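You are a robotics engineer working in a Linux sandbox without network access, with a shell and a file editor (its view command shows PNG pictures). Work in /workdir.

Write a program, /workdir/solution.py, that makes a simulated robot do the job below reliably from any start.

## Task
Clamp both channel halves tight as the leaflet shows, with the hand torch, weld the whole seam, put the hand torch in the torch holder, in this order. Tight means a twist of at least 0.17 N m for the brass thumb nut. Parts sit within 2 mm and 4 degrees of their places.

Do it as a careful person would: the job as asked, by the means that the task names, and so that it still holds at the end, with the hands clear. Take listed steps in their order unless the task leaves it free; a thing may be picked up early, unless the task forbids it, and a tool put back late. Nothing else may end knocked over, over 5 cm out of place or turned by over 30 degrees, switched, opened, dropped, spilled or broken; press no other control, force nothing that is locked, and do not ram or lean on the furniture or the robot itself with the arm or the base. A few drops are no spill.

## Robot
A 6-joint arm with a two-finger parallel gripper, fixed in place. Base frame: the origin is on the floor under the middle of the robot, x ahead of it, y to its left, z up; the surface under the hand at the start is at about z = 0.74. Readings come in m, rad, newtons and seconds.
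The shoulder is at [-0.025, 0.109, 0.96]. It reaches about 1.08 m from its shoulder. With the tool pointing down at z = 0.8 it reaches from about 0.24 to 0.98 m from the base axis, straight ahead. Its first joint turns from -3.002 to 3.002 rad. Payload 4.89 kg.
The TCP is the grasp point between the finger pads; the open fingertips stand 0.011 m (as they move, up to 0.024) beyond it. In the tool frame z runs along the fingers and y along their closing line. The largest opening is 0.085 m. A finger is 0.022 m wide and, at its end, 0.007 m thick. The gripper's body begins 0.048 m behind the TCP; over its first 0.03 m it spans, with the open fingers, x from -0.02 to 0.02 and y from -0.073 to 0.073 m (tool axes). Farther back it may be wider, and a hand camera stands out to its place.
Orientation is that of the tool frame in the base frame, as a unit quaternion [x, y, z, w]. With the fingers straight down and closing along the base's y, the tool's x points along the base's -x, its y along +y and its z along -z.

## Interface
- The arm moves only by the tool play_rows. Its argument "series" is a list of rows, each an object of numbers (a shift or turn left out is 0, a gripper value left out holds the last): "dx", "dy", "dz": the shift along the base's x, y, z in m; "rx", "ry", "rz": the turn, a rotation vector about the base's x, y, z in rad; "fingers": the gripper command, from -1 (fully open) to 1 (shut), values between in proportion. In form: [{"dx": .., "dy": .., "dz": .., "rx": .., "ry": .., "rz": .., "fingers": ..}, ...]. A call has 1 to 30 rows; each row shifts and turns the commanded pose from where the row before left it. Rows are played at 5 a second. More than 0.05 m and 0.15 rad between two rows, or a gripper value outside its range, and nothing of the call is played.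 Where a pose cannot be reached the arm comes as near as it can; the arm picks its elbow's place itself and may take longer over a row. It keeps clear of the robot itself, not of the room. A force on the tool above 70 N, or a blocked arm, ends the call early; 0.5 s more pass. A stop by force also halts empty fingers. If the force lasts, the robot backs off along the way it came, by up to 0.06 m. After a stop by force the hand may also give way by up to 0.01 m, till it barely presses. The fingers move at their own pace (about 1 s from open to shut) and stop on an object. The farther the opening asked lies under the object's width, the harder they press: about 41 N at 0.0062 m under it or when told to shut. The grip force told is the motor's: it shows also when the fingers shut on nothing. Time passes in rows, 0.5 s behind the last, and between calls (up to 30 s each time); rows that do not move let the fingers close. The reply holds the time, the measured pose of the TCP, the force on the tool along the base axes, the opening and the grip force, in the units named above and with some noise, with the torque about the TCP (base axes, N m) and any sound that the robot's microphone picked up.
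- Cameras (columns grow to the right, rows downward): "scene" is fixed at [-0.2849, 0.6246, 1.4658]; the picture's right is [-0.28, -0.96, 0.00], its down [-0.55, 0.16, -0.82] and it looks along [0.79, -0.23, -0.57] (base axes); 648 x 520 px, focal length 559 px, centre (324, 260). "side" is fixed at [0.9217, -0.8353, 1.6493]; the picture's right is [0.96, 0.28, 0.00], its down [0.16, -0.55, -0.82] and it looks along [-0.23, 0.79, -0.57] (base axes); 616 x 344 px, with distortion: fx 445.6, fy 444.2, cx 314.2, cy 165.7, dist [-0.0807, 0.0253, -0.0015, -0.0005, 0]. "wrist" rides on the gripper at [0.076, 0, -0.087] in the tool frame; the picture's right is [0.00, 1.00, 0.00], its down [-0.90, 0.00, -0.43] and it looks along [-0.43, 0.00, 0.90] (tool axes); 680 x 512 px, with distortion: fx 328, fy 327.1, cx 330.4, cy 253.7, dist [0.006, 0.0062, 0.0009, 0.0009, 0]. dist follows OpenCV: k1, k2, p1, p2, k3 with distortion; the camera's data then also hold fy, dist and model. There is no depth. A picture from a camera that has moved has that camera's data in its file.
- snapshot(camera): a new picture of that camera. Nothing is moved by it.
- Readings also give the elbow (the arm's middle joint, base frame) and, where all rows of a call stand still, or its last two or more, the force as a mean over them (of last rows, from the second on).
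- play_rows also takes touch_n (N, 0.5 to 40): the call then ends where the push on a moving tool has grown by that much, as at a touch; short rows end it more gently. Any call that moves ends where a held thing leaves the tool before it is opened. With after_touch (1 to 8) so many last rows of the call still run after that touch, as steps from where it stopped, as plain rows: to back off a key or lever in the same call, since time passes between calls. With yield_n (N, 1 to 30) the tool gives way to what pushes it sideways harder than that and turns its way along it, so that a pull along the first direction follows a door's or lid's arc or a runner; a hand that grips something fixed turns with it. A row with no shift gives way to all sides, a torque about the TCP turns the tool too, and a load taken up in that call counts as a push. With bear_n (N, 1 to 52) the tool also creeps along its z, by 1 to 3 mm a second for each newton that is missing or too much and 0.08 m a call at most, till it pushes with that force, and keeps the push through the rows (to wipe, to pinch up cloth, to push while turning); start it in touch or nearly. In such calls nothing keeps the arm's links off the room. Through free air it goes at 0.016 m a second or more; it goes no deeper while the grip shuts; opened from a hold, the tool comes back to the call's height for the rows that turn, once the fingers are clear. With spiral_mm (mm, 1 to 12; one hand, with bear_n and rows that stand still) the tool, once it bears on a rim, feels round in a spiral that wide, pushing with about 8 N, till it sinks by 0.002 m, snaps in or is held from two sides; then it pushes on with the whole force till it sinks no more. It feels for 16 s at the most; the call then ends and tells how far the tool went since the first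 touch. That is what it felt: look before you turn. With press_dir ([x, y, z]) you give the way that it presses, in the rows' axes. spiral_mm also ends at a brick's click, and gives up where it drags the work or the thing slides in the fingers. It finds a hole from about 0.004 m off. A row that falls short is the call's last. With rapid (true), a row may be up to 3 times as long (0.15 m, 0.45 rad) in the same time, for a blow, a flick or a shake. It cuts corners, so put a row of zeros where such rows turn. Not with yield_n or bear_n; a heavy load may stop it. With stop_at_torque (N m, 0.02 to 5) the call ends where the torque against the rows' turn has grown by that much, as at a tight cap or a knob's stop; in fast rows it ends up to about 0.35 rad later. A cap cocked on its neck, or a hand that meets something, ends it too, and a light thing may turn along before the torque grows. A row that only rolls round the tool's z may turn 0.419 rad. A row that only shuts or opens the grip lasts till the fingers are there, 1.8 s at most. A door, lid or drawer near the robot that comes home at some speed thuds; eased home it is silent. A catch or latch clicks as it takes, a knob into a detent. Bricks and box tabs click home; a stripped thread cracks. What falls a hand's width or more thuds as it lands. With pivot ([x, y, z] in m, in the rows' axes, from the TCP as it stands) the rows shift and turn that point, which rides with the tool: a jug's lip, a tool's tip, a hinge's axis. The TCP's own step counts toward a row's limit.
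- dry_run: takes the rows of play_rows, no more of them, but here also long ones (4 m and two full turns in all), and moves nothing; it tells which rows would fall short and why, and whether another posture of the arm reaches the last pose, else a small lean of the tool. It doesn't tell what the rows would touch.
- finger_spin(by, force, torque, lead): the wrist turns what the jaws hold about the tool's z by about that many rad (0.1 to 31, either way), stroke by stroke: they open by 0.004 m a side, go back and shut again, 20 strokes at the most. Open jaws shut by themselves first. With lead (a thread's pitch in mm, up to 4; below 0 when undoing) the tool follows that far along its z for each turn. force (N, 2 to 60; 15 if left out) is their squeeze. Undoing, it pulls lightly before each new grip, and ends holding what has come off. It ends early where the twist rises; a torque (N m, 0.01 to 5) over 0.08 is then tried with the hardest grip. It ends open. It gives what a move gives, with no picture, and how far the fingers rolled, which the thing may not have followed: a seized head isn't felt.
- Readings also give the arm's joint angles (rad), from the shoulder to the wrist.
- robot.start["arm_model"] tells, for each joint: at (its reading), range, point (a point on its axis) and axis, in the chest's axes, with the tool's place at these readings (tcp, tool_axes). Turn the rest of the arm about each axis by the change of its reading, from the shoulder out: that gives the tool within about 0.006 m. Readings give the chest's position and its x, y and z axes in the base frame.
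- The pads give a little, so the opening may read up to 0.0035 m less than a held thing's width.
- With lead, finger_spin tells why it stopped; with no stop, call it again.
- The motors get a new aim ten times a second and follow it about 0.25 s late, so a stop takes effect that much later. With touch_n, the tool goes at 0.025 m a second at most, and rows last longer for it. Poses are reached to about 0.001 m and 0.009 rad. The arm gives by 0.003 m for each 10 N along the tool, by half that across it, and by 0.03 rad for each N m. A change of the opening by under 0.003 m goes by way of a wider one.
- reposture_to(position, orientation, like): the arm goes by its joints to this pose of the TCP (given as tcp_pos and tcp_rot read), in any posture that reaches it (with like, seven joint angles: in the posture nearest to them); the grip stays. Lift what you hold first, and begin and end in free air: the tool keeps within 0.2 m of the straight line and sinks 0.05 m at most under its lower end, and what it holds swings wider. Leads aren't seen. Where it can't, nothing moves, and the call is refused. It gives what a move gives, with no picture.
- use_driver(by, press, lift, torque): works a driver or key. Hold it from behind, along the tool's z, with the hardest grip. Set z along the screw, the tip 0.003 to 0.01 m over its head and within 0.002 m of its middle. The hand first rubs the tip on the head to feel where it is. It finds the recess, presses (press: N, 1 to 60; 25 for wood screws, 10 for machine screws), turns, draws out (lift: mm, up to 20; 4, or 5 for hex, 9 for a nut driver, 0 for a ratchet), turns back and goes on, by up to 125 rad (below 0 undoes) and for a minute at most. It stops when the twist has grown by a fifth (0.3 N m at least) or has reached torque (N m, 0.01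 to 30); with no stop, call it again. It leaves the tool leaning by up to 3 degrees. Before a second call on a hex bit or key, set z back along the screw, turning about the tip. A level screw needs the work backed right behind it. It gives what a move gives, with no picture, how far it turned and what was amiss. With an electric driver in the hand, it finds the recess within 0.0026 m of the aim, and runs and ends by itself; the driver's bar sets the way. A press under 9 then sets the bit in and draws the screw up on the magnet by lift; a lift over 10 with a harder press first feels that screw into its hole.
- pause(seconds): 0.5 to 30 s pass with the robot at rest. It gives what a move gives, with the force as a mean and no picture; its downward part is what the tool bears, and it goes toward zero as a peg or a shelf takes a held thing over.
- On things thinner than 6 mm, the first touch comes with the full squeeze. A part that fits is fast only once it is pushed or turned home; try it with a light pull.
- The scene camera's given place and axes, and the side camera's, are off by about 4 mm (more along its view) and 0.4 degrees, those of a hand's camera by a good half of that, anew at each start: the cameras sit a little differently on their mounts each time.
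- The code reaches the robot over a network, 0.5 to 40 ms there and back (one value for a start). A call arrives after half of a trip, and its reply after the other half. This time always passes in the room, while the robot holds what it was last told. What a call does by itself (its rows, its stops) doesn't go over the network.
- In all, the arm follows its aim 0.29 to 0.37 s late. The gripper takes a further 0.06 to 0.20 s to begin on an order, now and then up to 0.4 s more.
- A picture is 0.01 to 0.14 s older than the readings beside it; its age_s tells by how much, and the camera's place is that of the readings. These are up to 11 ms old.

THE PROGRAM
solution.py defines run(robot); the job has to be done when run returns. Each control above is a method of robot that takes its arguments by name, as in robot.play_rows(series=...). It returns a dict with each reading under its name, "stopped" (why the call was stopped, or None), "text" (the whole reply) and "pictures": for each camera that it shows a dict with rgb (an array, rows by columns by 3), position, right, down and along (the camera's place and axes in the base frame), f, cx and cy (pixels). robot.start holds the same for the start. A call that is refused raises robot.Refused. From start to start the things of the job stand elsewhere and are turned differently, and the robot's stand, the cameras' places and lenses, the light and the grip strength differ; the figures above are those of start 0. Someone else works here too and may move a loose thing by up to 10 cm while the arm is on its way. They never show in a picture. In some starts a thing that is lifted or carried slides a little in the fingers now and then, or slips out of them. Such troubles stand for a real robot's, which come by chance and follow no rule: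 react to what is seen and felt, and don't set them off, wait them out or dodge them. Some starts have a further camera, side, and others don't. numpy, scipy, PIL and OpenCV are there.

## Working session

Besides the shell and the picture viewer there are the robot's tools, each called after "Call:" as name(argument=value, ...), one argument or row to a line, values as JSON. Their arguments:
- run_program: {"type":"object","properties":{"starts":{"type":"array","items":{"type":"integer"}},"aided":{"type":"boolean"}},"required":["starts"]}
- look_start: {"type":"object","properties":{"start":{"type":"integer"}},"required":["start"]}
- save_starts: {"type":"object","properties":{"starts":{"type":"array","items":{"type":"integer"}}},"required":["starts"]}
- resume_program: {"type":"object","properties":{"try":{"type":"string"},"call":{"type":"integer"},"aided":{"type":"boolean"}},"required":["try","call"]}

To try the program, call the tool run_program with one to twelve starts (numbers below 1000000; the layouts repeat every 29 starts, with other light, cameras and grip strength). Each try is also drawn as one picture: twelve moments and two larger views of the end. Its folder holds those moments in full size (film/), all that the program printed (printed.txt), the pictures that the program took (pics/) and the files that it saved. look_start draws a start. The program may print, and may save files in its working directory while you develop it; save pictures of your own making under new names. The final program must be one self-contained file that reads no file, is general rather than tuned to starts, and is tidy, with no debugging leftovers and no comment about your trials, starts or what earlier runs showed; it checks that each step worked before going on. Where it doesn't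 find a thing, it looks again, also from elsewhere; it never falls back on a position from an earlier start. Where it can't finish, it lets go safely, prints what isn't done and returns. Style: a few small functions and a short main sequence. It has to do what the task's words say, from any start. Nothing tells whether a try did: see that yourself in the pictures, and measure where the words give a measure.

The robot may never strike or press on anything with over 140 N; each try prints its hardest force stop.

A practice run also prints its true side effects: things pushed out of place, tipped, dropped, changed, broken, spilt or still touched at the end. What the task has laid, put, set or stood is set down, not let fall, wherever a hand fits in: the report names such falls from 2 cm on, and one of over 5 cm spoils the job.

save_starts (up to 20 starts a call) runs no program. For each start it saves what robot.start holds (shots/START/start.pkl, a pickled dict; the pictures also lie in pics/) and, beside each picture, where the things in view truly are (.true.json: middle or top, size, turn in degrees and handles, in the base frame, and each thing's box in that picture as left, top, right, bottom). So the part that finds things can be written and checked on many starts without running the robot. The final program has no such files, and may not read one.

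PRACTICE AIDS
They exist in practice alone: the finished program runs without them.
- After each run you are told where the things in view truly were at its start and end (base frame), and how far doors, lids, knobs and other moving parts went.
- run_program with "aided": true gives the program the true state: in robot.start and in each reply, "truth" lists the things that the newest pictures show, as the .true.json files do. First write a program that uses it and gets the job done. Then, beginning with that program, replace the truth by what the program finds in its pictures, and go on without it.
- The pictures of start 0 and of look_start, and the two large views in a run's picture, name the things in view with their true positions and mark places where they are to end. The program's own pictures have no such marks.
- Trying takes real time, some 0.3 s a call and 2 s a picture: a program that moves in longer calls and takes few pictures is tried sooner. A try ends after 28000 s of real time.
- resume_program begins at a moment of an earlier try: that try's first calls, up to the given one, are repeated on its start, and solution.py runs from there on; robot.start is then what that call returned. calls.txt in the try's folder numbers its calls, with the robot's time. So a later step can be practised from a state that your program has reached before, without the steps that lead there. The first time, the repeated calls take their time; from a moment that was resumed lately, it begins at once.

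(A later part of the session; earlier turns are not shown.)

```bash
cd /workdir && ls && wc -l src/* && cat mk.sh && cat src/a_geom.py src/b_view.py
```

```text
ba.py
base.py
dev.py
dl.py
ed.py
ex1.py
ex2.py
fake.py
geo.py
he4.npy
lay.py
mk.sh
mont.py
ov.py
ov2.py
pics
runs
shots
show.py
solution.py
src
src_bak1
start0
summ.py
t1.py
t10.py
t11.py
t12.py
t13.py
t14.py
t2.py
t3.py
t4.py
t5.py
t6.py
t7.py
t8.py
t9.py
tl.py
truthlib.py
v
  156 src/a_geom.py
  125 src/b_view.py
  176 src/c_fit.py
  271 src/d_arm.py
  262 src/e_parts.py
  139 src/f_grasp.py
  130 src/g_hand.py
   78 src/h_jig.py
  118 src/i_nuts.py
  125 src/j_weld.py
   90 src/k_main.py
   44 src/x_collect.py
   50 src/x_dev.py
   44 src/y_base.py
   53 src/y_exp.py
    1 src/y_none.py
   23 src/y_tmp.py
 1885 total
cat src/[a-w]_*.py > dev.py; echo 'def LOG(*a): pass' >> dev.py
cat src/[a-w]_*.py src/x_dev.py ${1:+src/$1.py} > solution.py
[ -n "$2" ] && echo "RESUME=('$2',$3)" >> solution.py
python3 -m pyflakes solution.py 2>/dev/null; python3 -c "import solution"
"""Set up the seam jig as its leaflet shows, weld the seam and put the torch back.

Lengths are in mm. Poses are 4 x 4 matrices in the jig's frame: the origin is on the bench under
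the jig's middle, x runs along the seam toward the torch holder, y away from the robot, z up.
"""
import contextlib
import functools
import heapq
import itertools

import cv2
import numpy as np
from scipy.optimize import least_squares
from scipy.spatial.transform import Rotation


class Trouble(Exception):
    """A step did not work."""


class Unreachable(Trouble):
    """The hand cannot get to a pose; nothing has moved."""


# ---------------------------------------------------------------- geometry

def pose(at=(0, 0, 0), turn=(0, 0, 0)):
    m = np.eye(4)
    m[:3, :3] = Rotation.from_rotvec(np.array(turn, float)).as_matrix()
    m[:3, 3] = at
    return m


def shift(x=0, y=0, z=0):
    return pose((x, y, z))


def spin(axis, degrees):
    return pose(turn=np.radians(degrees) * np.eye(3)["xyz".index(axis)])


inv = np.linalg.inv
norm = np.linalg.norm
DOWN = spin("y", 180)


def apply(m, points):
    return np.asarray(points, float) @ m[:3, :3].T + m[:3, 3]


def turn_of(m):
    return Rotation.from_matrix(m[:3, :3]).as_rotvec()


def heading(m):
    return np.degrees(np.arctan2(m[1, 0], m[0, 0]))


def tilt_of(m):
    return np.degrees(np.arccos(np.clip(m[2, 2], -1, 1)))


def wrap(degrees, period=360):
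    return (degrees + period / 2) % period - period / 2


def box(x0, x1, y0, y1, z0, z1):
    """A box as its pose and half sizes."""
    return shift((x0 + x1) / 2, (y0 + y1) / 2, (z0 + z1) / 2), np.abs([x1 - x0, y1 - y0, z1 - z0]) / 2


def moved(m, boxes):
    return [(m @ where, half) for where, half in boxes]


def corners(boxes):
    signs = np.array(list(itertools.product((-1, 1), repeat=3)))
    return np.vstack([apply(where, signs * half) for where, half in boxes])


def skin(boxes, step):
    """Points on the boxes' faces."""
    points = []
    for where, half in boxes:
        axes = [np.linspace(-h, h, int(np.ceil(2 * h / step)) + 1) for h in half]
        grid = np.stack(np.meshgrid(*axes), -1).reshape(-1, 3)
        points.append(apply(where, grid[np.isclose(abs(grid), half).any(1)]))
    return np.vstack(points)


def distance(points, boxes):
    """Each point's distance from the nearest box, negative inside."""
    best = np.full(len(points), 1e3)
    for where, half in boxes:
        out = abs((points - where[:3, 3]) @ where[:3, :3]) - half
        best = np.minimum(best, norm(np.maximum(out, 0), axis=1) + np.minimum(out.max(1), 0))
    return best


def hidden(points, eye, boxes):
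    """Which points a box hides from the eye."""
    blocked = np.zeros(len(points), bool)
    for where, half in boxes:
        start = (points - where[:3, 3]) @ where[:3, :3]
        way = (eye - points) @ where[:3, :3] + 1e-9
        a, b = (-half - start) / way, (half - start) / way
        enter, leave = np.minimum(a, b).max(1), np.maximum(a, b).min(1)
        blocked |= (enter < leave) & (leave > 0) & (enter < 1)
    return blocked


# ---------------------------------------------------------------- the station and the hand

BENCH_HEIGHT = 740
PLATE_TOP = 15
PLATE = box(-140, 140, -85, 85, 0, PLATE_TOP)
SIGNS = [(1, 1), (1, -1), (-1, 1), (-1, -1)]
STUD_X, STUD_Y, STUD_TOP = 105, 24, 38
HOLE_X, HOLE_Y = 20, 62.15
STOP_RACK = box(175, 275, -100, 140, 0, 12)
JIG = ([box(-140, 140, -85, 85, 0, 5)]
       + [box(20 * i, 140 * i, 10.3 * j, 85 * j, 0, PLATE_TOP) for i, j in SIGNS]
       + [box(-20, 20, 34 * j, 85 * j, 0, PLATE_TOP) for j in (1, -1)]
       + [box(100.5 * i, 140 * i, -11, 11, 0, PLATE_TOP) for i in (1, -1)])
FITTINGS = ([box(101 * i, 109 * i, 20 * j, 28 * j, 15, STUD_TOP) for i, j in SIGNS]
            + [box(86 * i, 91 * i, 41 * j, 47 * j, 15, 20) for i, j in SIGNS]
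            + [box(121 * i, 131 * i, 66 * j, 76 * j, 15, 19) for i, j in SIGNS]
            + [box(220, 230, 15, 25, 12, 16), box(340, 350, -106, -96, 6, 10), box(340, 350, -10, 0, 6, 10)])
RACKS = [STOP_RACK, box(-346, -330, 46, 134, 0, 12), box(-228, -212, 46, 134, 0, 12),
         box(-330, -228, 79, 101, 0, 5), box(-65, -50, 111, 159, 0, 12), box(50, 65, 111, 159, 0, 12),
         box(-50, 50, 124, 146, 0, 5)]
HOLDER = [box(309, 381, -109, 74, 0, 6), box(323, 367, -94, -54, 0, 106), box(326, 364, 45, 65, 0, 133)]
TORCH_AT_REST = [box(327, 363, -90, -40, 103, 163), box(330, 360, -40, 70, 128, 158),
                 box(338, 352, 70, 125, 115, 151)]
ROOM = [box(310, 580, 222, 370, 0, 190), box(-900, 900, 365, 465, 0, 900),
        (shift(-370, 160, 0) @ spin("x", -26) @ shift(0, 40, 150), np.array([222, 40, 150]))]
BENCH = box(-900, 900, -450, 400, -50, 0)
STATION = JIG + FITTINGS + RACKS + HOLDER + TORCH_AT_REST + ROOM
LENS = shift(75.5, 0, -87) @ spin("y", -25.5) @ spin("z", 90)


def tip_reach(opening):
    """How far the fingertips stand beyond the TCP."""
    return 11 + 57.15 * (np.sqrt(1 - (0.651 - (85 - opening) / 114.3) ** 2) - 0.759)


def finger_boxes(opening):
    h, e = opening / 2, tip_reach(opening)
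    return [b for s in (1, -1) for b in (
        box(-11, 11, s * h, s * (h + 7.5), e - 42, e),
        box(-8, 8, s * (h + 7), s * (h + 13.5), e - 45, e - 6),
        box(-20, 20, s * (h - 2), s * (h + 31), e - 70, e - 42))]


PALM = [box(-20, 20, -66, 66, -105, -58), box(-36, 36, -38, 38, -290, -68), box(-70, -35, -28, 28, -135, -70)]
CAMERA_BODY = [box(58, 105, -22, 22, -128, -78), box(35, 70, -10, 10, -138, -105)]


# ---------------------------------------------------------------- pictures

class View:
    """A picture with its camera's model and its colour maps."""

    def __init__(self, picture, tool=None, opening=85):
        self.rgb = picture["rgb"].astype(np.float32)
        self.focal = np.array([picture["f"], picture.get("fy", picture["f"])])
        self.centre = np.array([picture["cx"], picture["cy"]])
        self.dist = np.array(picture.get("dist", np.zeros(5)), float)
        axes = np.array([picture[k] for k in ("right", "down", "along")]).T
        self.told = pose(1000 * np.array(picture["position"]), Rotation.from_matrix(axes).as_rotvec())
        self.told_tool, self.opening = tool, opening
        bench = self.rgb[is_not_bench(self.rgb) < 0.1]
        self.gain = 150 / np.median(bench[:, 1]) if len(bench) > 3000 else 1.0
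        self.place(np.eye(4), np.zeros(6))

    def place(self, frame, mount):
        """Put the camera into the given frame, with its mount's error taken out."""
        self.pose = inv(frame) @ self.told @ pose(mount[:3], mount[3:] / 100)
        self.eye = self.pose[:3, 3]
        self.hand = []
        if self.told_tool is not None:
            self.tool = inv(frame) @ self.told_tool
            self.hand = moved(self.tool, finger_boxes(self.opening) + PALM[:2])
        return self

    def project(self, points):
        q = (points - self.eye) @ self.pose[:3, :3]
        depth = np.maximum(q[..., 2], 1e-3)
        x, y = q[..., 0] / depth, q[..., 1] / depth
        r = x * x + y * y
        k1, k2, p1, p2, k3 = self.dist
        gain = 1 + r * (k1 + r * (k2 + r * k3))
        bent = np.stack([x * gain + 2 * p1 * x * y + p2 * (r + 2 * x * x),
                         y * gain + p1 * (r + 2 * y * y) + 2 * p2 * x * y], -1)
        return np.clip(bent * self.focal + self.centre, -1e4, 1e4)

    def on_level(self, pixels, z):
        """Where the pixels' rays meet the height z."""
        matrix = np.array([[self.focal[0], 0, self.centre[0]], [0, self.focal[1], self.centre[1]], [0, 0, 1]])
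        flat = cv2.undistortPoints(np.array(pixels, float).reshape(-1, 1, 2), matrix, self.dist)[:, 0]
        rays = np.c_[flat, np.ones(len(flat))] @ self.pose[:3, :3].T
        return self.eye + rays * ((z - self.eye[2]) / np.minimum(rays[:, 2], -1e-3))[:, None]

    def sees(self, points, boxes=(), border=4):
        pixels = self.project(points)
        inside = ((pixels > border) & (pixels < np.array(self.rgb.shape[1::-1]) - 1 - border)).all(1)
        return inside & ~hidden(points, self.eye, self.hand + list(boxes))


def sample(image, pixels):
    pixels = pixels.astype(np.float32)
    return cv2.remap(image, pixels[..., 0], pixels[..., 1], cv2.INTER_LINEAR)


def ramp(value, low, high):
    return np.clip((value - low) / (high - low), 0, 1)


def chroma(rgb):
    return np.moveaxis(rgb / (rgb.sum(-1, keepdims=True) + 12), -1, 0)


def is_not_bench(rgb):
    red, green, blue = chroma(rgb)
    return np.maximum(1 - ramp(green - red, 0.04, 0.2), ramp(blue - green, 0.09, 0.15))


def is_blue(rgb):
    red, green, blue = chroma(rgb)
    return ramp(blue - green - 0.25 * np.maximum(green - red, 0), 0.03, 0.14)


def is_copper(rgb):
    red, green, blue = chroma(rgb)
    return ramp(rgb[..., 0] - rgb[..., 1], 30, 70) * ramp(red - green - 0.8 * (green - blue), -0.02, 0.06)


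def is_yellow(rgb):
    red, green, blue = chroma(rgb)
    return (ramp(green - blue, 0.02, 0.12) * ramp(green - blue - 0.8 * (red - green), -0.03, 0.03)
            * ramp(rgb[..., 1] - rgb[..., 2], 8, 36))


def is_steel(rgb):
    red, green, blue = chroma(rgb)
    return ramp(blue - red, -0.038, -0.012) * (1 - ramp(blue - red, 0.06, 0.24)) * ramp(rgb[..., 2], 50, 105)


def white_balance(views):
    """The gains for red, green and blue that give the jig's plate its usual tint."""
    points = np.array([(x, y, PLATE_TOP) for x in range(-120, 121, 8) for y in (-70, -55, -45, 45, 55, 70)], float)
    colours = np.vstack([sample(v.rgb, v.project(points)[None])[0][v.sees(points)] for v in views])
    return (np.median(colours[:, 0] / (colours[:, 2] + 1e-3)) / 1.15) ** np.array([-0.5, 0, 0.5], np.float32)


def spot_jig(view):
    """The jig's rough pose in the view's frame, and how well the plate and its rack match."""
    step, half = 5, 80
    xs, ys = np.arange(-700, 1500, step), np.arange(-1400, 1400, step)
    grid = np.stack(np.broadcast_arrays(xs[None], ys[:, None], PLATE_TOP), -1).astype(float)
    seen = view.sees(grid.reshape(-1, 3)).reshape(grid.shape[:2])
    rgb = sample(view.rgb, view.project(grid))
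    red, green, blue = chroma(rgb)
    teal = ramp(np.minimum(green, blue) - red, 0.08, 0.16) * seen
    light = rgb[..., 1] / np.median(rgb[..., 1][teal > 0.5]) if teal.max() > 0.5 else teal
    dull = (1 - teal) * seen * (1 - ramp(light, 0.9, 1.2))
    maps = [teal, dull * ramp(light, 0.25, 0.4), dull * (1 - ramp(light, 0.3, 0.5))]
    cells = np.arange(-half, half + 1) * step
    cells = np.stack(np.broadcast_arrays(cells[None], cells[:, None], 0), -1).reshape(-1, 3)
    best = (-1, None)
    for yaw in range(0, 360, 3):
        local = apply(spin("z", -yaw), cells)
        plate, rack = distance(local, [PLATE]), distance(local, [STOP_RACK])
        rim = np.minimum(plate, rack)
        zones = [(rim > 8) & (rim < 28), plate <= 0, rack <= 0]
        score = sum(share * cv2.filter2D(m.astype(np.float32), -1, (z / z.sum()).reshape(2 * half + 1, -1))
                    for share, m, z in zip((0.5, 0.3, 0.2), maps, zones))
        row, column = np.unravel_index(score.argmax(), score.shape)
        if score.max() > best[0]:
            best = (score.max(), shift(xs[column], ys[row]) @ spin("z", yaw))
    return best
```

```bash
cd /workdir && cat src/c_fit.py src/d_arm.py
```

```text
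# ---------------------------------------------------------------- fitting shapes to pictures

def prism(profile, z0, z1, step=3.0, where=np.eye(4), rims_only=False, coloured=True):
    """Points on a prism's edges, as rows of: place, tangent, the two faces' normals, (sharp, coloured, 0)."""
    profile, up = np.c_[np.array(profile, float), np.zeros(len(profile))], np.array([0, 0, 1.0])
    ways = np.roll(profile, -1, 0) - profile
    normals = np.cross(ways, up) / norm(ways, axis=1)[:, None]
    rows = []

    def edge(start, way, first, second):
        count = max(1, round(norm(way) / step))
        flags = (first @ second < 0.7 or rims_only, coloured, 0)
        rows.extend([start + way * (i + 0.5) / count, way / norm(way), first, second, flags] for i in range(count))

    for start, way, normal, before in zip(profile, ways, normals, np.roll(normals, 1, 0)):
        edge(start + z1 * up, way, up, up if rims_only else normal)
        edge(start + z0 * up, way, -up, -up if rims_only else normal)
        if not rims_only:
            edge(start + z0 * up, (z1 - z0) * up, normal, before)
    rows = np.array(rows)
    rows[:, :4] = rows[:, :4] @ where[:3, :3].T
    rows[:, 0] += where[:3, 3]
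    return rows


def oblong(x, y):
    return [(-x, -y), (x, -y), (x, y), (-x, y)]


def circle(radius, x=0, y=0, count=20):
    angles = np.arange(count) * 2 * np.pi / count
    return np.c_[x + radius * np.cos(angles), y + radius * np.sin(angles)]


def drum(radius, z0, z1):
    """Boxes that together fill a cylinder."""
    return [moved(spin("z", a), [box(-0.965 * radius, 0.965 * radius, -0.26 * radius, 0.26 * radius, z0, z1)])[0]
            for a in range(0, 180, 30)]


class Shape:
    """A thing's edges, the boxes that fill it and a test for its colour."""

    def __init__(self, name, edges, solids, colour, count=1, footprint=None, rests=(np.eye(4),), steepest=-2):
        self.name, self.edges, self.solids, self.colour = name, np.vstack(edges), solids, colour
        self.count, self.footprint, self.rests, self.steepest = count, footprint, rests, steepest
        self.points, self.is_round = skin(solids, 6), len(solids) > 5


def visible_edges(view, shape, where, others):
    """The edge points that the view shows, their normals in the picture and which lie on the outline."""
    local = shape.edges[:, 0]
    place = apply(where, local)
    tangent, first, second = (shape.edges[:, i] @ where[:3, :3].T for i in (1, 2, 3))
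    sight = (view.eye - place) / norm(view.eye - place, axis=1)[:, None]
    facing = [((face * sight).sum(1) > 0) & (face[:, 2] > shape.steepest) for face in (first, second)]
    fronts = np.sum(facing, 0)
    own = moved(where, shape.solids) if len(shape.solids) > 1 else []
    out = np.cross(tangent, sight)
    keep = ((fronts == 1) | ((fronts == 2) & (shape.edges[:, 4, 0] > 0))) & (norm(out, axis=1) > 0.3)
    back = np.where(facing[0][:, None], second, first)
    out *= (np.where((out * back).sum(1) < 0, -1, 1) / (norm(out, axis=1) + 1e-9))[:, None]
    keep &= view.sees(place + 0.4 * (first + second), own + list(others))
    keep &= ~hidden(place + 2.5 * out, view.eye, view.hand) & ~hidden(place - 2.5 * out, view.eye, view.hand)
    outline = (fronts == 1) & (shape.edges[:, 4, 1] > 0)
    local, place, tangent, out, sight, outline = (a[keep] for a in (local, place, tangent, out, sight, outline))
    outline &= ~hidden(place + out - 300 * sight, view.eye, own)
    pixels = view.project(place)
    along = view.project(place + 0.1 * tangent) - pixels
    normal = along[:, ::-1] * (1, -1) / (norm(along, axis=1)[:, None] + 1e-9)
    normal *= np.where(((view.project(place + 0.1 * out) - pixels) * normal).sum(1) < 0, -1, 1)[:, None]
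    return local, pixels, normal, outline


def match_edges(view, shape, where, reach, by_colour, others=()):
    """For each visible edge point: the picture's nearest fitting edge, and how clear it is."""
    local, pixels, normal, outline = visible_edges(view, shape, where, others)
    if by_colour:
        local, pixels, normal = local[outline], pixels[outline], normal[outline]
    if not len(local):
        return local, pixels, normal, np.zeros(0)
    steps = np.arange(-reach - 1, reach + 1.01, 0.25)
    profile = sample(view.rgb, pixels[:, None] + steps[None, :, None] * normal[:, None])
    if by_colour:
        share = shape.colour(profile * view.gain)
        slope = np.maximum(share[:, :-8] - share[:, 8:], 0) / 0.6
        slope = cv2.blur(slope, (5, 1))
    else:
        slope = norm(profile[:, 2:-6] - profile[:, 6:-2], axis=2) / 16
    steps = steps[4:-4]
    best = (slope * np.exp(-0.5 * (steps / reach) ** 2)).argmax(1).clip(1, len(steps) - 2)
    left, peak, right = (slope[np.arange(len(best)), best + i] for i in (-1, 0, 1))
    fine = np.clip(0.5 * (right - left) / np.maximum(2 * peak - left - right, 1e-6), -2, 2)
    found = pixels + (steps[best] + 0.25 * fine)[:, None] * normal
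    return local, found, normal, np.minimum(peak, 1) * (abs(steps[best]) < reach - 0.4)


def misfit(view, where, match):
    local, found, normal, weight = match
    return weight * ((view.project(apply(where, local)) - found) * normal).sum(1)


def solve(errors, looseness, soft):
    """The numbers that make the errors small, with little regard for outliers."""
    def damped(x):
        e = errors(x)
        return np.r_[np.sign(e) * soft * np.sqrt(np.log1p((e / soft) ** 2)), x / looseness]
    return least_squares(damped, np.zeros(len(looseness)), max_nfev=12).x


def nudged(where, x):
    """The pose shifted by x[:3] and turned by x[3:] degrees about its own origin, in the frame's axes."""
    return shift(*(where[:3, 3] + x[:3])) @ pose(turn=np.radians(x[3:])) @ shift(*-where[:3, 3]) @ where


def difference(where, origin):
    """The nudge that leads from the origin to the pose."""
    return np.r_[where[:3, 3] - origin[:3, 3], np.degrees(turn_of(where @ inv(origin)))]


FREE = np.array([30, 30, 10, 10, 10, 30.0])
SLIDING = np.array([30, 30, 3, 0.001, 0.001, 30.0])
LEVEL = np.array([30, 30, 0.001, 0.001, 0.001, 30.0])
COARSE = [(14, True), (8, True), (4, True)]
FINE = [(3, False), (2, False), (1.5, False)]
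SEARCH = COARSE + FINE


def fit(shape, where, views, looseness=LEVEL, others=(), passes=SEARCH):
    """The pose at which the shape's edges lie on the pictures' edges."""
    if shape.is_round and abs(where[2, 2]) > 0.9:
        looseness = np.r_[looseness[:5], 0.001]
    for reach, by_colour in passes:
        matches = [match_edges(view, shape, where, reach, by_colour, others) for view in views]
        where = nudged(where, solve(
            lambda x: np.concatenate([misfit(v, nudged(where, x), m) for v, m in zip(views, matches)]),
            looseness, reach / 4))
    return where


def agreement(shape, where, views, others=()):
    """The share of the shape's visible edges that the pictures confirm."""
    shares = []
    for by_colour in (True, False):
        matches = [match_edges(view, shape, where, 3, by_colour, others) for view in views]
        hits = [(m[3] > 0.4) * (1 - ramp(abs(misfit(v, where, m[:3] + (1,))), 0.7 + by_colour / 2, 1.5 + by_colour))
                for v, m in zip(views, matches)]
        shares.append(sum(h.sum() for h in hits) / (sum(map(len, hits)) + 3))
    return np.sqrt(np.prod(shares))


CROSS = [(100.5, -10.3), (100.5, 10.3), (20, 10.3), (20, 34), (-20, 34), (-20, 10.3)]
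JIG_SHAPE = Shape("jig", [prism(oblong(140, 85), 0, PLATE_TOP, 5)]
                  + [prism(p, 0, PLATE_TOP, 3, rims_only=True) for p in
                     [CROSS + [(-x, -y) for x, y in CROSS]] + [circle(4, HOLE_X * i, HOLE_Y * j) for i, j in SIGNS]],
                  [PLATE], is_not_bench)


def calibrate(views, frame, mount, passes):
    """The jig's frame and the error of the camera's mount that best explain all views of the jig."""
    looseness = np.array([30, 30, 0.3, 0.05, 0.05, 10, 4, 4, 8, 0.5, 0.5, 0.5])
    for reach, by_colour in passes:
        matches = [match_edges(v.place(frame, mount), JIG_SHAPE, np.eye(4), reach, by_colour, FITTINGS[:4])
                   for v in views]

        def errors(x):
            placed = [v.place(nudged(frame, x[:6]), mount + x[6:]) for v in views]
            return np.concatenate([misfit(v, np.eye(4), m) for v, m in zip(placed, matches)])

        x = solve(errors, looseness, reach / 4)
        frame, mount = nudged(frame, x[:6]), mount + x[6:]
    for view in views:
        view.place(frame, mount)
    return frame, mount


# ---------------------------------------------------------------- the arm

def hand_pose(at, yaw, lean=(0, 0, 0)):
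    """The tool pointing down with its camera behind the given heading, then leaned by a rotation vector."""
    return pose(at, lean) @ spin("z", yaw) @ DOWN


def yaw_and_lean(tool):
    axis = np.cross((0, 0, -1), tool[:3, 2])
    lean = axis / (norm(axis) + 1e-12) * np.arctan2(norm(axis), -tool[2, 2])
    return heading(pose(turn=-lean) @ tool @ DOWN), lean


class Arm:
    """The robot's controls, in the jig's frame."""

    def __init__(self, robot):
        self.robot, self.reply = robot, robot.start
        self.frame, self.mount, self.tint = shift(z=BENCH_HEIGHT), np.zeros(6), 1
        model = robot.start["arm_model"]
        joints, side = 1000 * np.array(model["point"]), np.array(model["axis"][1])
        flat = joints - np.outer(joints @ side, side)
        self.root = 1000 * np.array(robot.start["chest position"]) + joints[0]
        self.offset = (joints[6] - joints[0]) @ side
        self.upper, self.fore = norm(flat[3] - flat[1]), norm(flat[4] - flat[3])
        self.flange = abs((1000 * np.array(model["tcp"]) - joints[5]) @ model["axis"][6])
        self.wrist = abs((joints[6] - joints[4]) @ model["axis"][5])
        self.told_aim = self.frame @ self.pose
        self.held = None

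    @property
    def aim(self):
        """The pose that the arm was last told to hold."""
        return inv(self.frame) @ self.told_aim

    @property
    def pose(self):
        reading = pose(1000 * np.array(self.reply["tcp_pos"]), Rotation.from_quat(self.reply["tcp_rot"]).as_rotvec())
        return inv(self.frame) @ reading

    @property
    def opening(self):
        return 1000 * self.reply["gripper_width"]

    @property
    def force(self):
        return np.array(self.reply.get("mean force", self.reply["contact_force"])) @ self.frame[:3, :3]

    def bearing(self, point):
        """The direction from the robot to a point, in degrees."""
        way = point - apply(inv(self.frame), self.root)
        return np.degrees(np.arctan2(way[1], way[0]))

    def easy_yaw(self, point):
        """The hand's yaw over a point that leaves the last joint in the middle of its range."""
        return self.bearing(point) - 10

    def links(self, tool, spare=6):
        """Points along the wrist and forearm at this pose, or None where it is out of reach."""
        tool = self.frame @ tool
        centre = tool[:3, 3] - self.flange * tool[:3, 2] - self.root
        if norm(centre[:2]) < 280:
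            return None
        swing = np.arctan2(centre[1], centre[0]) - np.arcsin(self.offset / norm(centre[:2]))
        ahead, side = spin("z", np.degrees(swing))[:3, :2].T
        axis = np.cross(tool[:3, 2], side)
        if norm(axis) < 0.35:
            return None
        axis /= norm(axis)
        joint = centre - self.wrist * axis
        out, up = joint @ ahead, joint[2]
        span = np.hypot(out, up)
        if not 260 < span < self.upper + self.fore - spare or axis @ tool[:3, 0] > np.cos(np.radians(9)):
            return None
        rise = np.arctan2(up, out) + np.arccos((span ** 2 + self.upper ** 2 - self.fore ** 2) / (2 * span * self.upper))
        elbow = self.upper * (np.cos(rise) * ahead + (0, 0, np.sin(rise)))
        points = np.vstack([np.linspace(centre, joint, 3), np.linspace(joint - self.offset * side, elbow, 6)])
        return apply(inv(self.frame), self.root + points)

    def call(self, control, **arguments):
        """Use a control that leaves the arm wherever it ends."""
        self.reply = getattr(self.robot, control)(**arguments)
        self.told_aim = self.frame @ self.pose
        return self.reply["stopped"]

    def line(self, start, goal, step=40, turn=7.5):
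        """Poses along a straight line, turning the way that the last joint allows."""
        ends = []
        for tool in (start, goal):
            yaw, lean = yaw_and_lean(tool)
            middle = self.easy_yaw(tool[:3, 3])
            ends.append(np.r_[tool[:3, 3], middle + wrap(yaw - middle), lean])
        change = ends[1] - ends[0]
        if abs(wrap(change[3])) < 20:
            change[3] = wrap(change[3])
        count = int(max(norm(change[:3]) / step, (abs(change[3]) + np.degrees(norm(change[4:]))) / turn)) + 1
        return [hand_pose(v[:3], v[3], v[4:]) for v in ends[0] + np.outer(np.arange(1, count + 1) / count, change)]

    def follow(self, poses, rest=0, opening=None, **options):
        """Play a path from the present aim on. Returns why it was stopped, if it was."""
        path = [self.told_aim] + [self.frame @ p for p in poses]
        path += path[-1:] * rest
        steps = [np.r_[(b[:3, 3] - a[:3, 3]) / 1000, turn_of(b @ inv(a))] for a, b in zip(path, path[1:])]
        rows = [dict(zip(("dx", "dy", "dz", "rx", "ry", "rz"), map(float, step))) for step in steps]
        if opening is not None:
            rows[0]["fingers"] = float(np.clip(1 - 2 * opening / 85, -1, 1))
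        for i in range(0, len(rows), 30):
            if self.call("play_rows", series=rows[i:i + 30], **options):
                return self.reply["stopped"]
        if "bear_n" not in options:
            miss = difference(self.told_aim, path[-1])
            self.told_aim = nudged(path[-1], miss * (0.5 if rest and poses and not options else 0))
        return None

    def move(self, goal, step=40, **options):
        return self.follow(self.line(self.aim, goal, step), **options)

    def fingers(self, opening):
        self.follow([], 1, opening)

    def align(self, goal):
        """Go to a pose in free air, and correct it a few times by what is measured."""
        for _ in range(4):
            if self.move(goal, 10, rest=1):
                raise Trouble("the hand met something")
            LOG("align", difference(self.pose, goal))
            if (abs(difference(self.pose, goal)) < (0.6, 0.6, 1, 0.5, 0.5, 0.22)).all():
                return

    def look(self):
        view = View(self.robot.snapshot(camera="wrist")["pictures"]["wrist"], self.frame @ self.pose, self.opening)
        view.gain = view.gain * self.tint
        return view.place(self.frame, self.mount)


@functools.lru_cache(None)
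def hand_points(opening, step):
    return np.vstack([skin(finger_boxes(opening)[i::3], s) for i, s in enumerate((step / 2, step, 1.5 * step))]
                     + [skin(PALM + CAMERA_BODY, 2 * step)])


def near(boxes, point, radius):
    return [b for b in boxes if distance(point[None], [b])[0] < radius]


def room_at(arm, tool, points, boxes, spare=6):
    """The least gap between the boxes and the arm with these points in its hand; -1000 out of reach."""
    links = arm.links(tool, spare)
    if links is None:
        return -1000
    placed = apply(tool, points)
    low, high = placed.min(0), placed.max(0)
    close = near(boxes, (low + high) / 2, norm(high - low) / 2 + 30)
    return min(distance(placed, close).min(), distance(links, ROOM + TORCH_AT_REST[:2] + [BENCH]).min() - 70)


HEIGHTS = (0, 55, 70, 85, 105, 140, 190, 240, 290, 330)
CROSSINGS = [(450, -200), (250, -200), (0, -170), (-250, -120), (210, 0)]


def routes(start, goal, hub):
    """Ways from one pose to another, as lists of corners: the low and short ones first."""
    ways = []
    for height in HEIGHTS:
        first, last = (shift(z=max(0, height - p[2, 3])) @ p for p in (start, goal))
        places = CROSSINGS + [(first[:2, 3] + last[:2, 3]) / 2 * (1 - k) + k * hub[:2] for k in (0.15, 0.3)]
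        vias = [[]] + [[shift(*place - p[:2, 3], max(first[2, 3], last[2, 3]) - p[2, 3]) @ p]
                       for place in places for p in (first, last)]
        for via in vias:
            way = [start, first] + via + [last, goal]
            length = norm(np.diff([p[:3, 3] for p in way], axis=0), axis=1).sum()
            ways.append((length + 4 * height + 30 * len(via), len(ways), way))
    return [way for _, _, way in sorted(ways)]


def travel(arm, goal, boxes, opening=None, rest=0):
    """Go to a pose through free air: up, across and down, no higher than need be."""
    start = arm.aim
    points = hand_points(round(max(arm.opening, opening or 0)), 16)
    if arm.held:
        points = np.vstack([points, apply(arm.held.grip, skin(arm.held.shape.solids, 10))])

    def room(tool):
        return room_at(arm, tool, points, boxes + [BENCH], 0)

    ends = [max(min(10, room(p) - 1.5), -100) for p in (start, goal)]
    for way in routes(start, goal, apply(inv(arm.frame), arm.root)):
        needs = [ends[0]] + [10] * (len(way) - 3) + [ends[1]]
        legs = [leg for leg in zip(way, way[1:], needs) if not np.allclose(leg[0], leg[1])]
        checks = [(p, need) for a, b, need in legs for p in arm.line(a, b, 15, 6)]
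        if all(room(p) > need for first in (3, 1, 0, 2) for p, need in checks[first::4]):
            if arm.follow([p for a, b, _ in legs for p in arm.line(a, b)] or [goal], rest, opening):
                raise Trouble(f"stopped on the way: {arm.reply['stopped']}")
            return
    raise Unreachable("no free way")


def viewpoint(arm, points, boxes, slant, span, yaws=range(0, 360, 30)):
    """The handiest free pose from which the camera sees the points from this far and this obliquely."""
    target, now = points.mean(0), arm.pose
    hand, fingers = hand_points(85, 16), finger_boxes(85) + PALM[:2]
    outward = spin("z", arm.bearing(target))[:3, 1]
    options = []
    for yaw, tilt, extra, aslant in itertools.product(yaws, (0, 12, 24), (0, 50, 110), (0, 12, -12)):
        ray = spin("z", yaw) @ spin("y", 90 - slant - aslant)
        eye = target - (span + extra) * ray[:3, 0]
        tool = hand_pose(eye, yaw, -np.radians(tilt) * outward) @ shift(*-LENS[:3, 3])
        local = apply(inv(tool @ LENS), points)
        seen = ((abs(local[:, :2] / local[:, 2:]) < (0.93, 0.7)).all(1)
                & ~hidden(points, eye, moved(tool, fingers) + near(boxes, (target + eye) / 2, span)))
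        turning = abs(wrap(yaw - arm.bearing(target)) - wrap(yaw_and_lean(now)[0] - arm.bearing(now[:3, 3])))
        options.append((400 * (1 - seen.mean()) + tilt + 0.5 * extra + abs(aslant) + 0.15 * turning, len(options), tool))
    for _, _, tool in sorted(options):
        if arm.links(tool, 15) is not None and room_at(arm, tool, hand, boxes + [BENCH]) > 18:
            return tool
    raise Unreachable("no place to look from")


def look_from(arm, tool, boxes, opening=85):
    travel(arm, tool, boxes, opening, rest=2)
    return arm.look()


def camera_at(arm, x, y, z, yaw=90, tilt=0):
    """The pose that puts the camera here, drawn toward the robot as far as the reach demands."""
    lean = spin("z", yaw)[:3, 1] * -np.radians(tilt)
    back = -spin("z", arm.bearing(np.array([x, y, z])))[:3, 0]
    for pull in sorted(range(-150, 400, 10), key=abs):
        tool = hand_pose((x, y, z) + pull * back, yaw, lean) @ shift(*-LENS[:3, 3])
        if arm.links(tool, 15) is not None:
            return tool
    raise Unreachable("no place to look from")


CLUTTER = [box(-600, 600, -400, 365, 0, 50)]


def sight_jig(arm):
    """The jig's rough pose by the scene camera; while that is unsure, the hand moves off and looks too."""
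    start, sightings = arm.aim, []
    for swing in (0, 25, -25, 50, -50):
        if swing:
            arm.move(spin("z", swing) @ shift(z=60) @ start, rest=2)
            sightings.append(spot_jig(arm.look()))
        picture = arm.robot.snapshot(camera="scene")["pictures"]["scene"]
        sightings.append(spot_jig(View(picture).place(arm.frame, np.zeros(6))))
        score, where = max(sightings, key=lambda sighting: sighting[0])
        if score > 0.72:
            return where
    raise Trouble("the jig is not in sight")


def find_jig(arm):
    """Move the working frame onto the jig and calibrate the hand's camera on it. Returns the views."""
    arm.frame = arm.frame @ sight_jig(arm)
    boxes = STATION + CLUTTER
    views = [look_from(arm, camera_at(arm, 60, -100, 370), boxes)]
    arm.frame, arm.mount = calibrate(views, arm.frame @ spot_jig(views[0])[1], arm.mount, COARSE)
    for x, y, z, yaw, tilt in ((90, -60, 230, 90, 0), (90, 0, 230, 180, 0), (0, -160, 230, 90, 25),
                               (-90, -60, 230, 90, 0), (-90, 0, 230, 0, 0)):
        views.append(look_from(arm, camera_at(arm, x, y, z, yaw, tilt), boxes))
    arm.frame, arm.mount = calibrate(views, arm.frame, np.zeros(6), SEARCH + FINE[-1:])
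    LOG("jig", agreement(JIG_SHAPE, np.eye(4), views, FITTINGS[:4]), arm.mount)
    if agreement(JIG_SHAPE, np.eye(4), views, FITTINGS[:4]) < 0.5:
        raise Trouble("the jig's outline does not fit the pictures")
    arm.tint = white_balance(views)
    for view in views:
        view.gain = view.gain * arm.tint
    return views
```

```bash
cd /workdir && cat src/e_parts.py
```

```text
# ---------------------------------------------------------------- the loose parts

SHEET = 3.0
ALONG_X = spin("z", 90) @ spin("x", 90)
L_PROFILE = [(-27.5, -16), (27.5, -16), (27.5, 16), (27.5 - SHEET, 16), (27.5 - SHEET, SHEET - 16), (-27.5, SHEET - 16)]
COPPER = Shape("copper backing bar", [prism(oblong(100, 10), -5, 5)], [box(-100, 100, -10, 10, -5, 5)],
               is_copper, 1, (200, 20, 16), [np.eye(4), spin("x", 90)], steepest=0.7)
BAR = Shape("hold-down bar", [prism(oblong(120, 11), -6, 6)]
            + [prism(circle(4.5, x), -6, 6, rims_only=True) for x in (STUD_X, -STUD_X)],
            [box(-120, 120, -11, 11, -6, 6)], is_blue, 2, (240, 22, 12), [np.eye(4), spin("x", 90)])
STOP = Shape("side stop", [prism(oblong(30, 7), -7.5, 7.5, 1.5)]
             + [prism(circle(3.7, x), -15.5, -8.5, 0.8, coloured=False) for x in (HOLE_X, -HOLE_X)],
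             [box(-30, 30, -7, 7, -7.5, 7.5), box(17, 23, -3, 3, -15.5, -7.5), box(-23, -17, -3, 3, -15.5, -7.5)],
             is_yellow, 2, (60, 14, 16), [spin("x", a) for a in (0, 90, -90, 180)])
HALF = Shape("channel half", [prism(L_PROFILE, -85, 85, where=ALONG_X)],
             [box(-85, 85, -27.5, 27.5, -16, SHEET - 16), box(-85, 85, 27.5 - SHEET, 27.5, -16, 16)],
             is_steel, 2, (170, 55, 3), [spin("z", a) @ spin("x", b) for a in (0, 180) for b in (0, -90)])
NUT = Shape("thumb nut", [prism(circle(10.6, count=32), -2.6, 8.6, 1.5), prism(circle(7.5, count=24), -9, -3, 1.5),
                          prism(circle(4, count=24), -9, 9, rims_only=True)],
            drum(10.6, -2.6, 8.6) + drum(7.5, -9, -2), is_yellow, 4, (21, 21, 13),
            [np.eye(4), spin("x", 180)] + [spin("z", a) @ spin("y", 90) for a in range(0, 360, 45)])
KINDS = (COPPER, BAR, HALF, STOP, NUT)


class Part:
    """A loose part: where it is, the views that show it there, and the place on the jig that it fills."""

    def __init__(self, shape, where, views=()):
        self.shape, self.where, self.views, self.place = shape, where, list(views), None
        self.grip, self.grasp, self.is_sure = None, None, False

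    @property
    def boxes(self):
        return moved(self.where, self.shape.solids)

    @property
    def at(self):
        return self.where[:3, 3]


def boxes_of(parts, but=None):
    return [b for part in parts if part is not but for b in part.boxes]


def obstacles(parts, but=None):
    return STATION + boxes_of(parts, but)


def covered(view, boxes, grow):
    """A mask of the picture's pixels that the boxes cover."""
    mask = np.zeros(view.rgb.shape[:2], np.uint8)
    for one in boxes:
        points = skin([one], max(one[1]) / 4)
        local = apply(inv(view.pose), points)
        points = points[(local[:, 2] > 5) & (norm(local[:, :2], axis=1) < 2.5 * local[:, 2])]
        if len(points) > 2:
            cv2.fillConvexPoly(mask, cv2.convexHull(view.project(points).round().astype(np.int32)), 1)
    return cv2.dilate(mask, np.ones((2 * grow + 1, 2 * grow + 1), np.uint8)) > 0


SURE = 0.72
CELL = 2.0
GRID = np.stack(np.meshgrid(np.arange(-580, 580, CELL), np.arange(-420, 360, CELL)), -1)
SCREENS = ROOM + TORCH_AT_REST + HOLDER[1:]


def evidence(shape, views, known, height):
    """A map at this height: how much the views show the shape's colour where no known part explains it."""
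    total, weight = np.zeros(GRID.shape[:2]), np.zeros(GRID.shape[:2])
    points = np.dstack([GRID, np.full(GRID.shape[:2], height)])
    for view in views:
        usable = ~covered(view, view.hand + SCREENS, 3)
        share = shape.colour(view.rgb * view.gain) * usable * ~covered(view, boxes_of(known), 2)
        looks = sample(np.dstack([share, usable]).astype(np.float32), view.project(points))
        nearness = (300 / norm(points - view.eye, axis=2)) ** 4
        total += looks[..., 0] * nearness
        weight += looks[..., 1] * nearness
    return (total / (weight + 0.02)).astype(np.float32)


def best_spot(shape, shown, height):
    """Where the shape's footprint best fits the map: the match, and a level pose."""
    length, width, _ = shape.footprint
    _, _, stats, _ = cv2.connectedComponentsWithStats((shown > 0.4).astype(np.uint8))
    size = int(length / 2 / CELL) + 6
    cells = np.stack(np.meshgrid(*[np.arange(-size, size + 1) * CELL] * 2), -1)
    best = (0, None)
    for yaw in range(0, 180, 180 if length == width else max(3, 500 // length)):
        gap = (abs(cells @ spin("z", yaw)[:2, :2]) - (length / 2, width / 2)).max(-1)
        inside, rim = gap <= 0, (gap > 3) & (gap < 9)
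        kernel = inside / inside.sum() - 0.6 * rim / rim.sum()
        for x, y, w, h, area in stats[1:]:
            if area * CELL ** 2 > 0.25 * length * width:
                score = cv2.filter2D(shown[y:y + h, x:x + w], -1, kernel, borderType=cv2.BORDER_CONSTANT)
                row, column = np.unravel_index(score.argmax(), score.shape)
                if score.max() > best[0]:
                    best = (score.max(), shift(*GRID[y + row, x + column], height) @ spin("z", yaw))
    return best


def settled(shape, where, parts=()):
    """The pose let down on to what the station and the seated parts have under it."""
    points = apply(where, shape.points)
    floor = np.zeros(len(points))
    for place, half in JIG + RACKS + HOLDER[:1] + boxes_of(p for p in parts if p.place and p.shape is not NUT):
        over = (abs(points[:, :2] - place[:2, 3]) < np.maximum(half[:2] - 4, 2)).all(1)
        floor[over] = np.maximum(floor[over], place[2, 3] + half[2])
    return shift(z=(floor - points[:, 2]).max()) @ where


def screens(point, parts, but=None):
    """The boxes that may hide a thing at this point."""
    shrunk = [(where, half - 0.6) for where, half in near(JIG + RACKS, point, 40) + near(boxes_of(parts, but), point, 150)]
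    return SCREENS + shrunk


def best_views(views, shape, where, others, most):
    points = apply(where, shape.points[::5])
    worth = [v.sees(points, others).mean() ** 2 / norm(v.eye - where[:3, 3]) for v in views]
    return [views[i] for i in np.argsort(worth)[::-1][:most] if worth[i] > 0]


def identify(shape, spot, views, parts, but=None):
    """Try each way that the shape can rest or lean at this spot. Returns the best one's agreement and pose."""
    others = screens(spot[:3, 3], parts, but)
    solid = JIG + RACKS + [BENCH] + boxes_of(parts, but)
    views = best_views(views, shape, spot, others, 4)
    if not views:
        return 0, spot

    def rated(guess, looseness, passes, doubt=0):
        where = fit(shape, guess, views, looseness, others, passes)
        sunk = -distance(apply(where, shape.points), solid).min()
        return agreement(shape, where, views, others) - doubt - 0.3 * ramp(sunk, 2, 6), where

    def ranked(rated_poses):
        return sorted(rated_poses, key=lambda t: -t[0])

    guesses = [settled(shape, spot @ rest, parts) for rest in shape.rests]
    guesses += [shift(z=-8) @ g for g in guesses if apply(g, shape.points)[:, 2].min() > 11]
    tried = ranked(rated(g, LEVEL, SEARCH[1:]) for g in guesses)
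    tried = ranked(tried + [rated(where, FREE, SEARCH[2:] + FINE[1:], 0.07) for _, where in tried[:2]])
    if tried[0][0] < SURE and apply(guesses[0], shape.points)[:, 2].min() > 2:
        leans = [spin(axis, a) for axis in "xy" for a in (15, -15)] if len(shape.rests) < 5 else [np.eye(4)]
        tried += [rated(spot @ lean @ rest, FREE, SEARCH, 0.07) for lean in leans for rest in shape.rests]
    return ranked(tried)[0]


def sightings(shape, views, parts, height):
    """The poses, with their agreement, of what has the shape's colour and size at about this height."""
    shown = evidence(shape, views, [p for p in parts if p.shape.colour is shape.colour], height)
    for _ in range(shape.count + 2):
        match, spot = best_spot(shape, shown, height)
        if match < 0.3:
            return
        yield identify(shape, spot, views, parts)
        gap = (abs((GRID - spot[:2, 3]) @ spot[:2, :2]) - np.array(shape.footprint[:2]) / 2).max(-1)
        shown[gap < 3] = 0


def missing(parts, shape):
    return shape.count - sum(part.shape is shape for part in parts)


def discover(parts, views):
    """Add the parts that the views show and the list lacks; doubtful ones only when no height shows better."""
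    doubtful = []

    def add(shape, score, where):
        overlap = distance(apply(where, shape.points), boxes_of(p for p in parts if p.shape is shape)) < 1
        if missing(parts, shape) and overlap.mean() < 0.3:
            parts.append(Part(shape, where, views))
            parts[-1].is_sure = score > SURE and tilt_of(where) < 0.1 and not shape.is_round

    for lift, shape in itertools.product((0, 14, 28, 42), KINDS):
        for score, where in sightings(shape, views, parts, shape.footprint[2] + lift) if missing(parts, shape) else ():
            LOG("discover", shape.name, lift, score, where[:3, 3], heading(where), tilt_of(where))
            if score > SURE:
                add(shape, score, where)
            elif score > 0.52:
                doubtful.append((shape, score, where))
            if not missing(parts, shape):
                break
    for sighting in sorted(doubtful, key=lambda t: -t[1]):
        add(*sighting)


def still_there(part, parts, views):
    """Refine the part's pose in new views. False if they show that it has gone or moved."""
    others = screens(part.at, parts, part)
    views = best_views(views, part.shape, part.where, others, 3)
    if sum(visible_edges(v, part.shape, part.where, others)[3].sum() for v in views) < 25:
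        return True
    where = fit(part.shape, part.where, views, LEVEL, others, SEARCH[1:])
    miss, score = difference(where, part.where), agreement(part.shape, where, views, others)
    LOG("still there", part.shape.name, miss, score)
    if score < 0.5 or norm(miss[:3]) > 4 or abs(miss[5]) > 3 + 12 * part.shape.is_round:
        return False
    if part.place is None:
        part.where = where
    return True


ROUNDS = [[(-300, -70, 90), (-300, -300, 90), (0, -300, 90), (250, -260, 90), (450, -200, 90), (450, -40, 90),
           (220, -20, 90), (0, 30, 90)],
          [(-150, 0, 180), (-400, -180, 150), (-150, -400, 90), (150, -400, 90), (480, -300, 60), (520, 40, 120),
           (200, 120, 30), (60, 140, 90), (60, -100, 0)]]


def places_near(arm, point):
    """Three poses from which the camera sees the bench around a point, from different sides."""
    ring = np.c_[circle(70, *point[:2], 8), np.full(8, 20)]
    for yaws in ((60, 90, 120), (150, 180, 210), (30, 0, -30)):
        with contextlib.suppress(Unreachable):
            yield viewpoint(arm, ring, STATION + CLUTTER, 20, 260, yaws)


def places_over(arm, spots):
    for x, y, yaw in spots:
        with contextlib.suppress(Unreachable):
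            yield camera_at(arm, x, y, 350, yaw)


def survey(arm, parts, views=(), around=None):
    """Look over the bench and bring the list of parts up to date; from more places while one is missing."""
    views = list(views)
    rounds = [places_over(arm, spots) for spots in ROUNDS]
    for tools in rounds if around is None else [places_near(arm, around)] + rounds:
        for tool in tools:
            with contextlib.suppress(Unreachable):
                views.append(look_from(arm, tool, STATION + CLUTTER))
        parts[:] = [part for part in parts if part.place or still_there(part, parts, views)]
        discover(parts, views)
        if not any(missing(parts, shape) for shape in KINDS):
            return


def inspect(arm, parts, part):
    """Look at a part from near by to see how it lies: from two sides unless it plainly stands upright."""
    yaws, length = np.arange(0, 360, 30), part.shape.footprint[0]
    for slant in () if part.is_sure else (38, 20):
        points = apply(part.where, part.shape.points[::9])
        tool = viewpoint(arm, points, obstacles(parts), slant, 160 + length / 4, yaws)
        part.views.append(look_from(arm, tool, obstacles(parts)))
        flat = shift(*part.at) @ spin("z", heading(part.where))
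        score, where = identify(part.shape, flat, part.views, parts, part)
        others = screens(part.at, parts, part)
        views = best_views(part.views, part.shape, part.where, others, 4)
        refined = fit(part.shape, part.where, views, FREE, others, SEARCH[2:])
        if agreement(part.shape, refined, views, others) - 0.07 > score:
            score, where = agreement(part.shape, refined, views, others) - 0.07, refined
        LOG("inspect", part.shape.name, where[:3, 3], tilt_of(where), score)
        if score < 0.45 or agreement(part.shape, where, part.views[-1:], others) < 0.35:
            parts.remove(part)
            raise Trouble(f"the {part.shape.name} is not where it was")
        part.where = where
        if score > 0.75 and tilt_of(where) < 0.1 and len(part.views) > 1:
            break
        yaws = yaws[abs(wrap(yaws - yaw_and_lean(tool)[0])) > 70]
    part.is_sure = True
```

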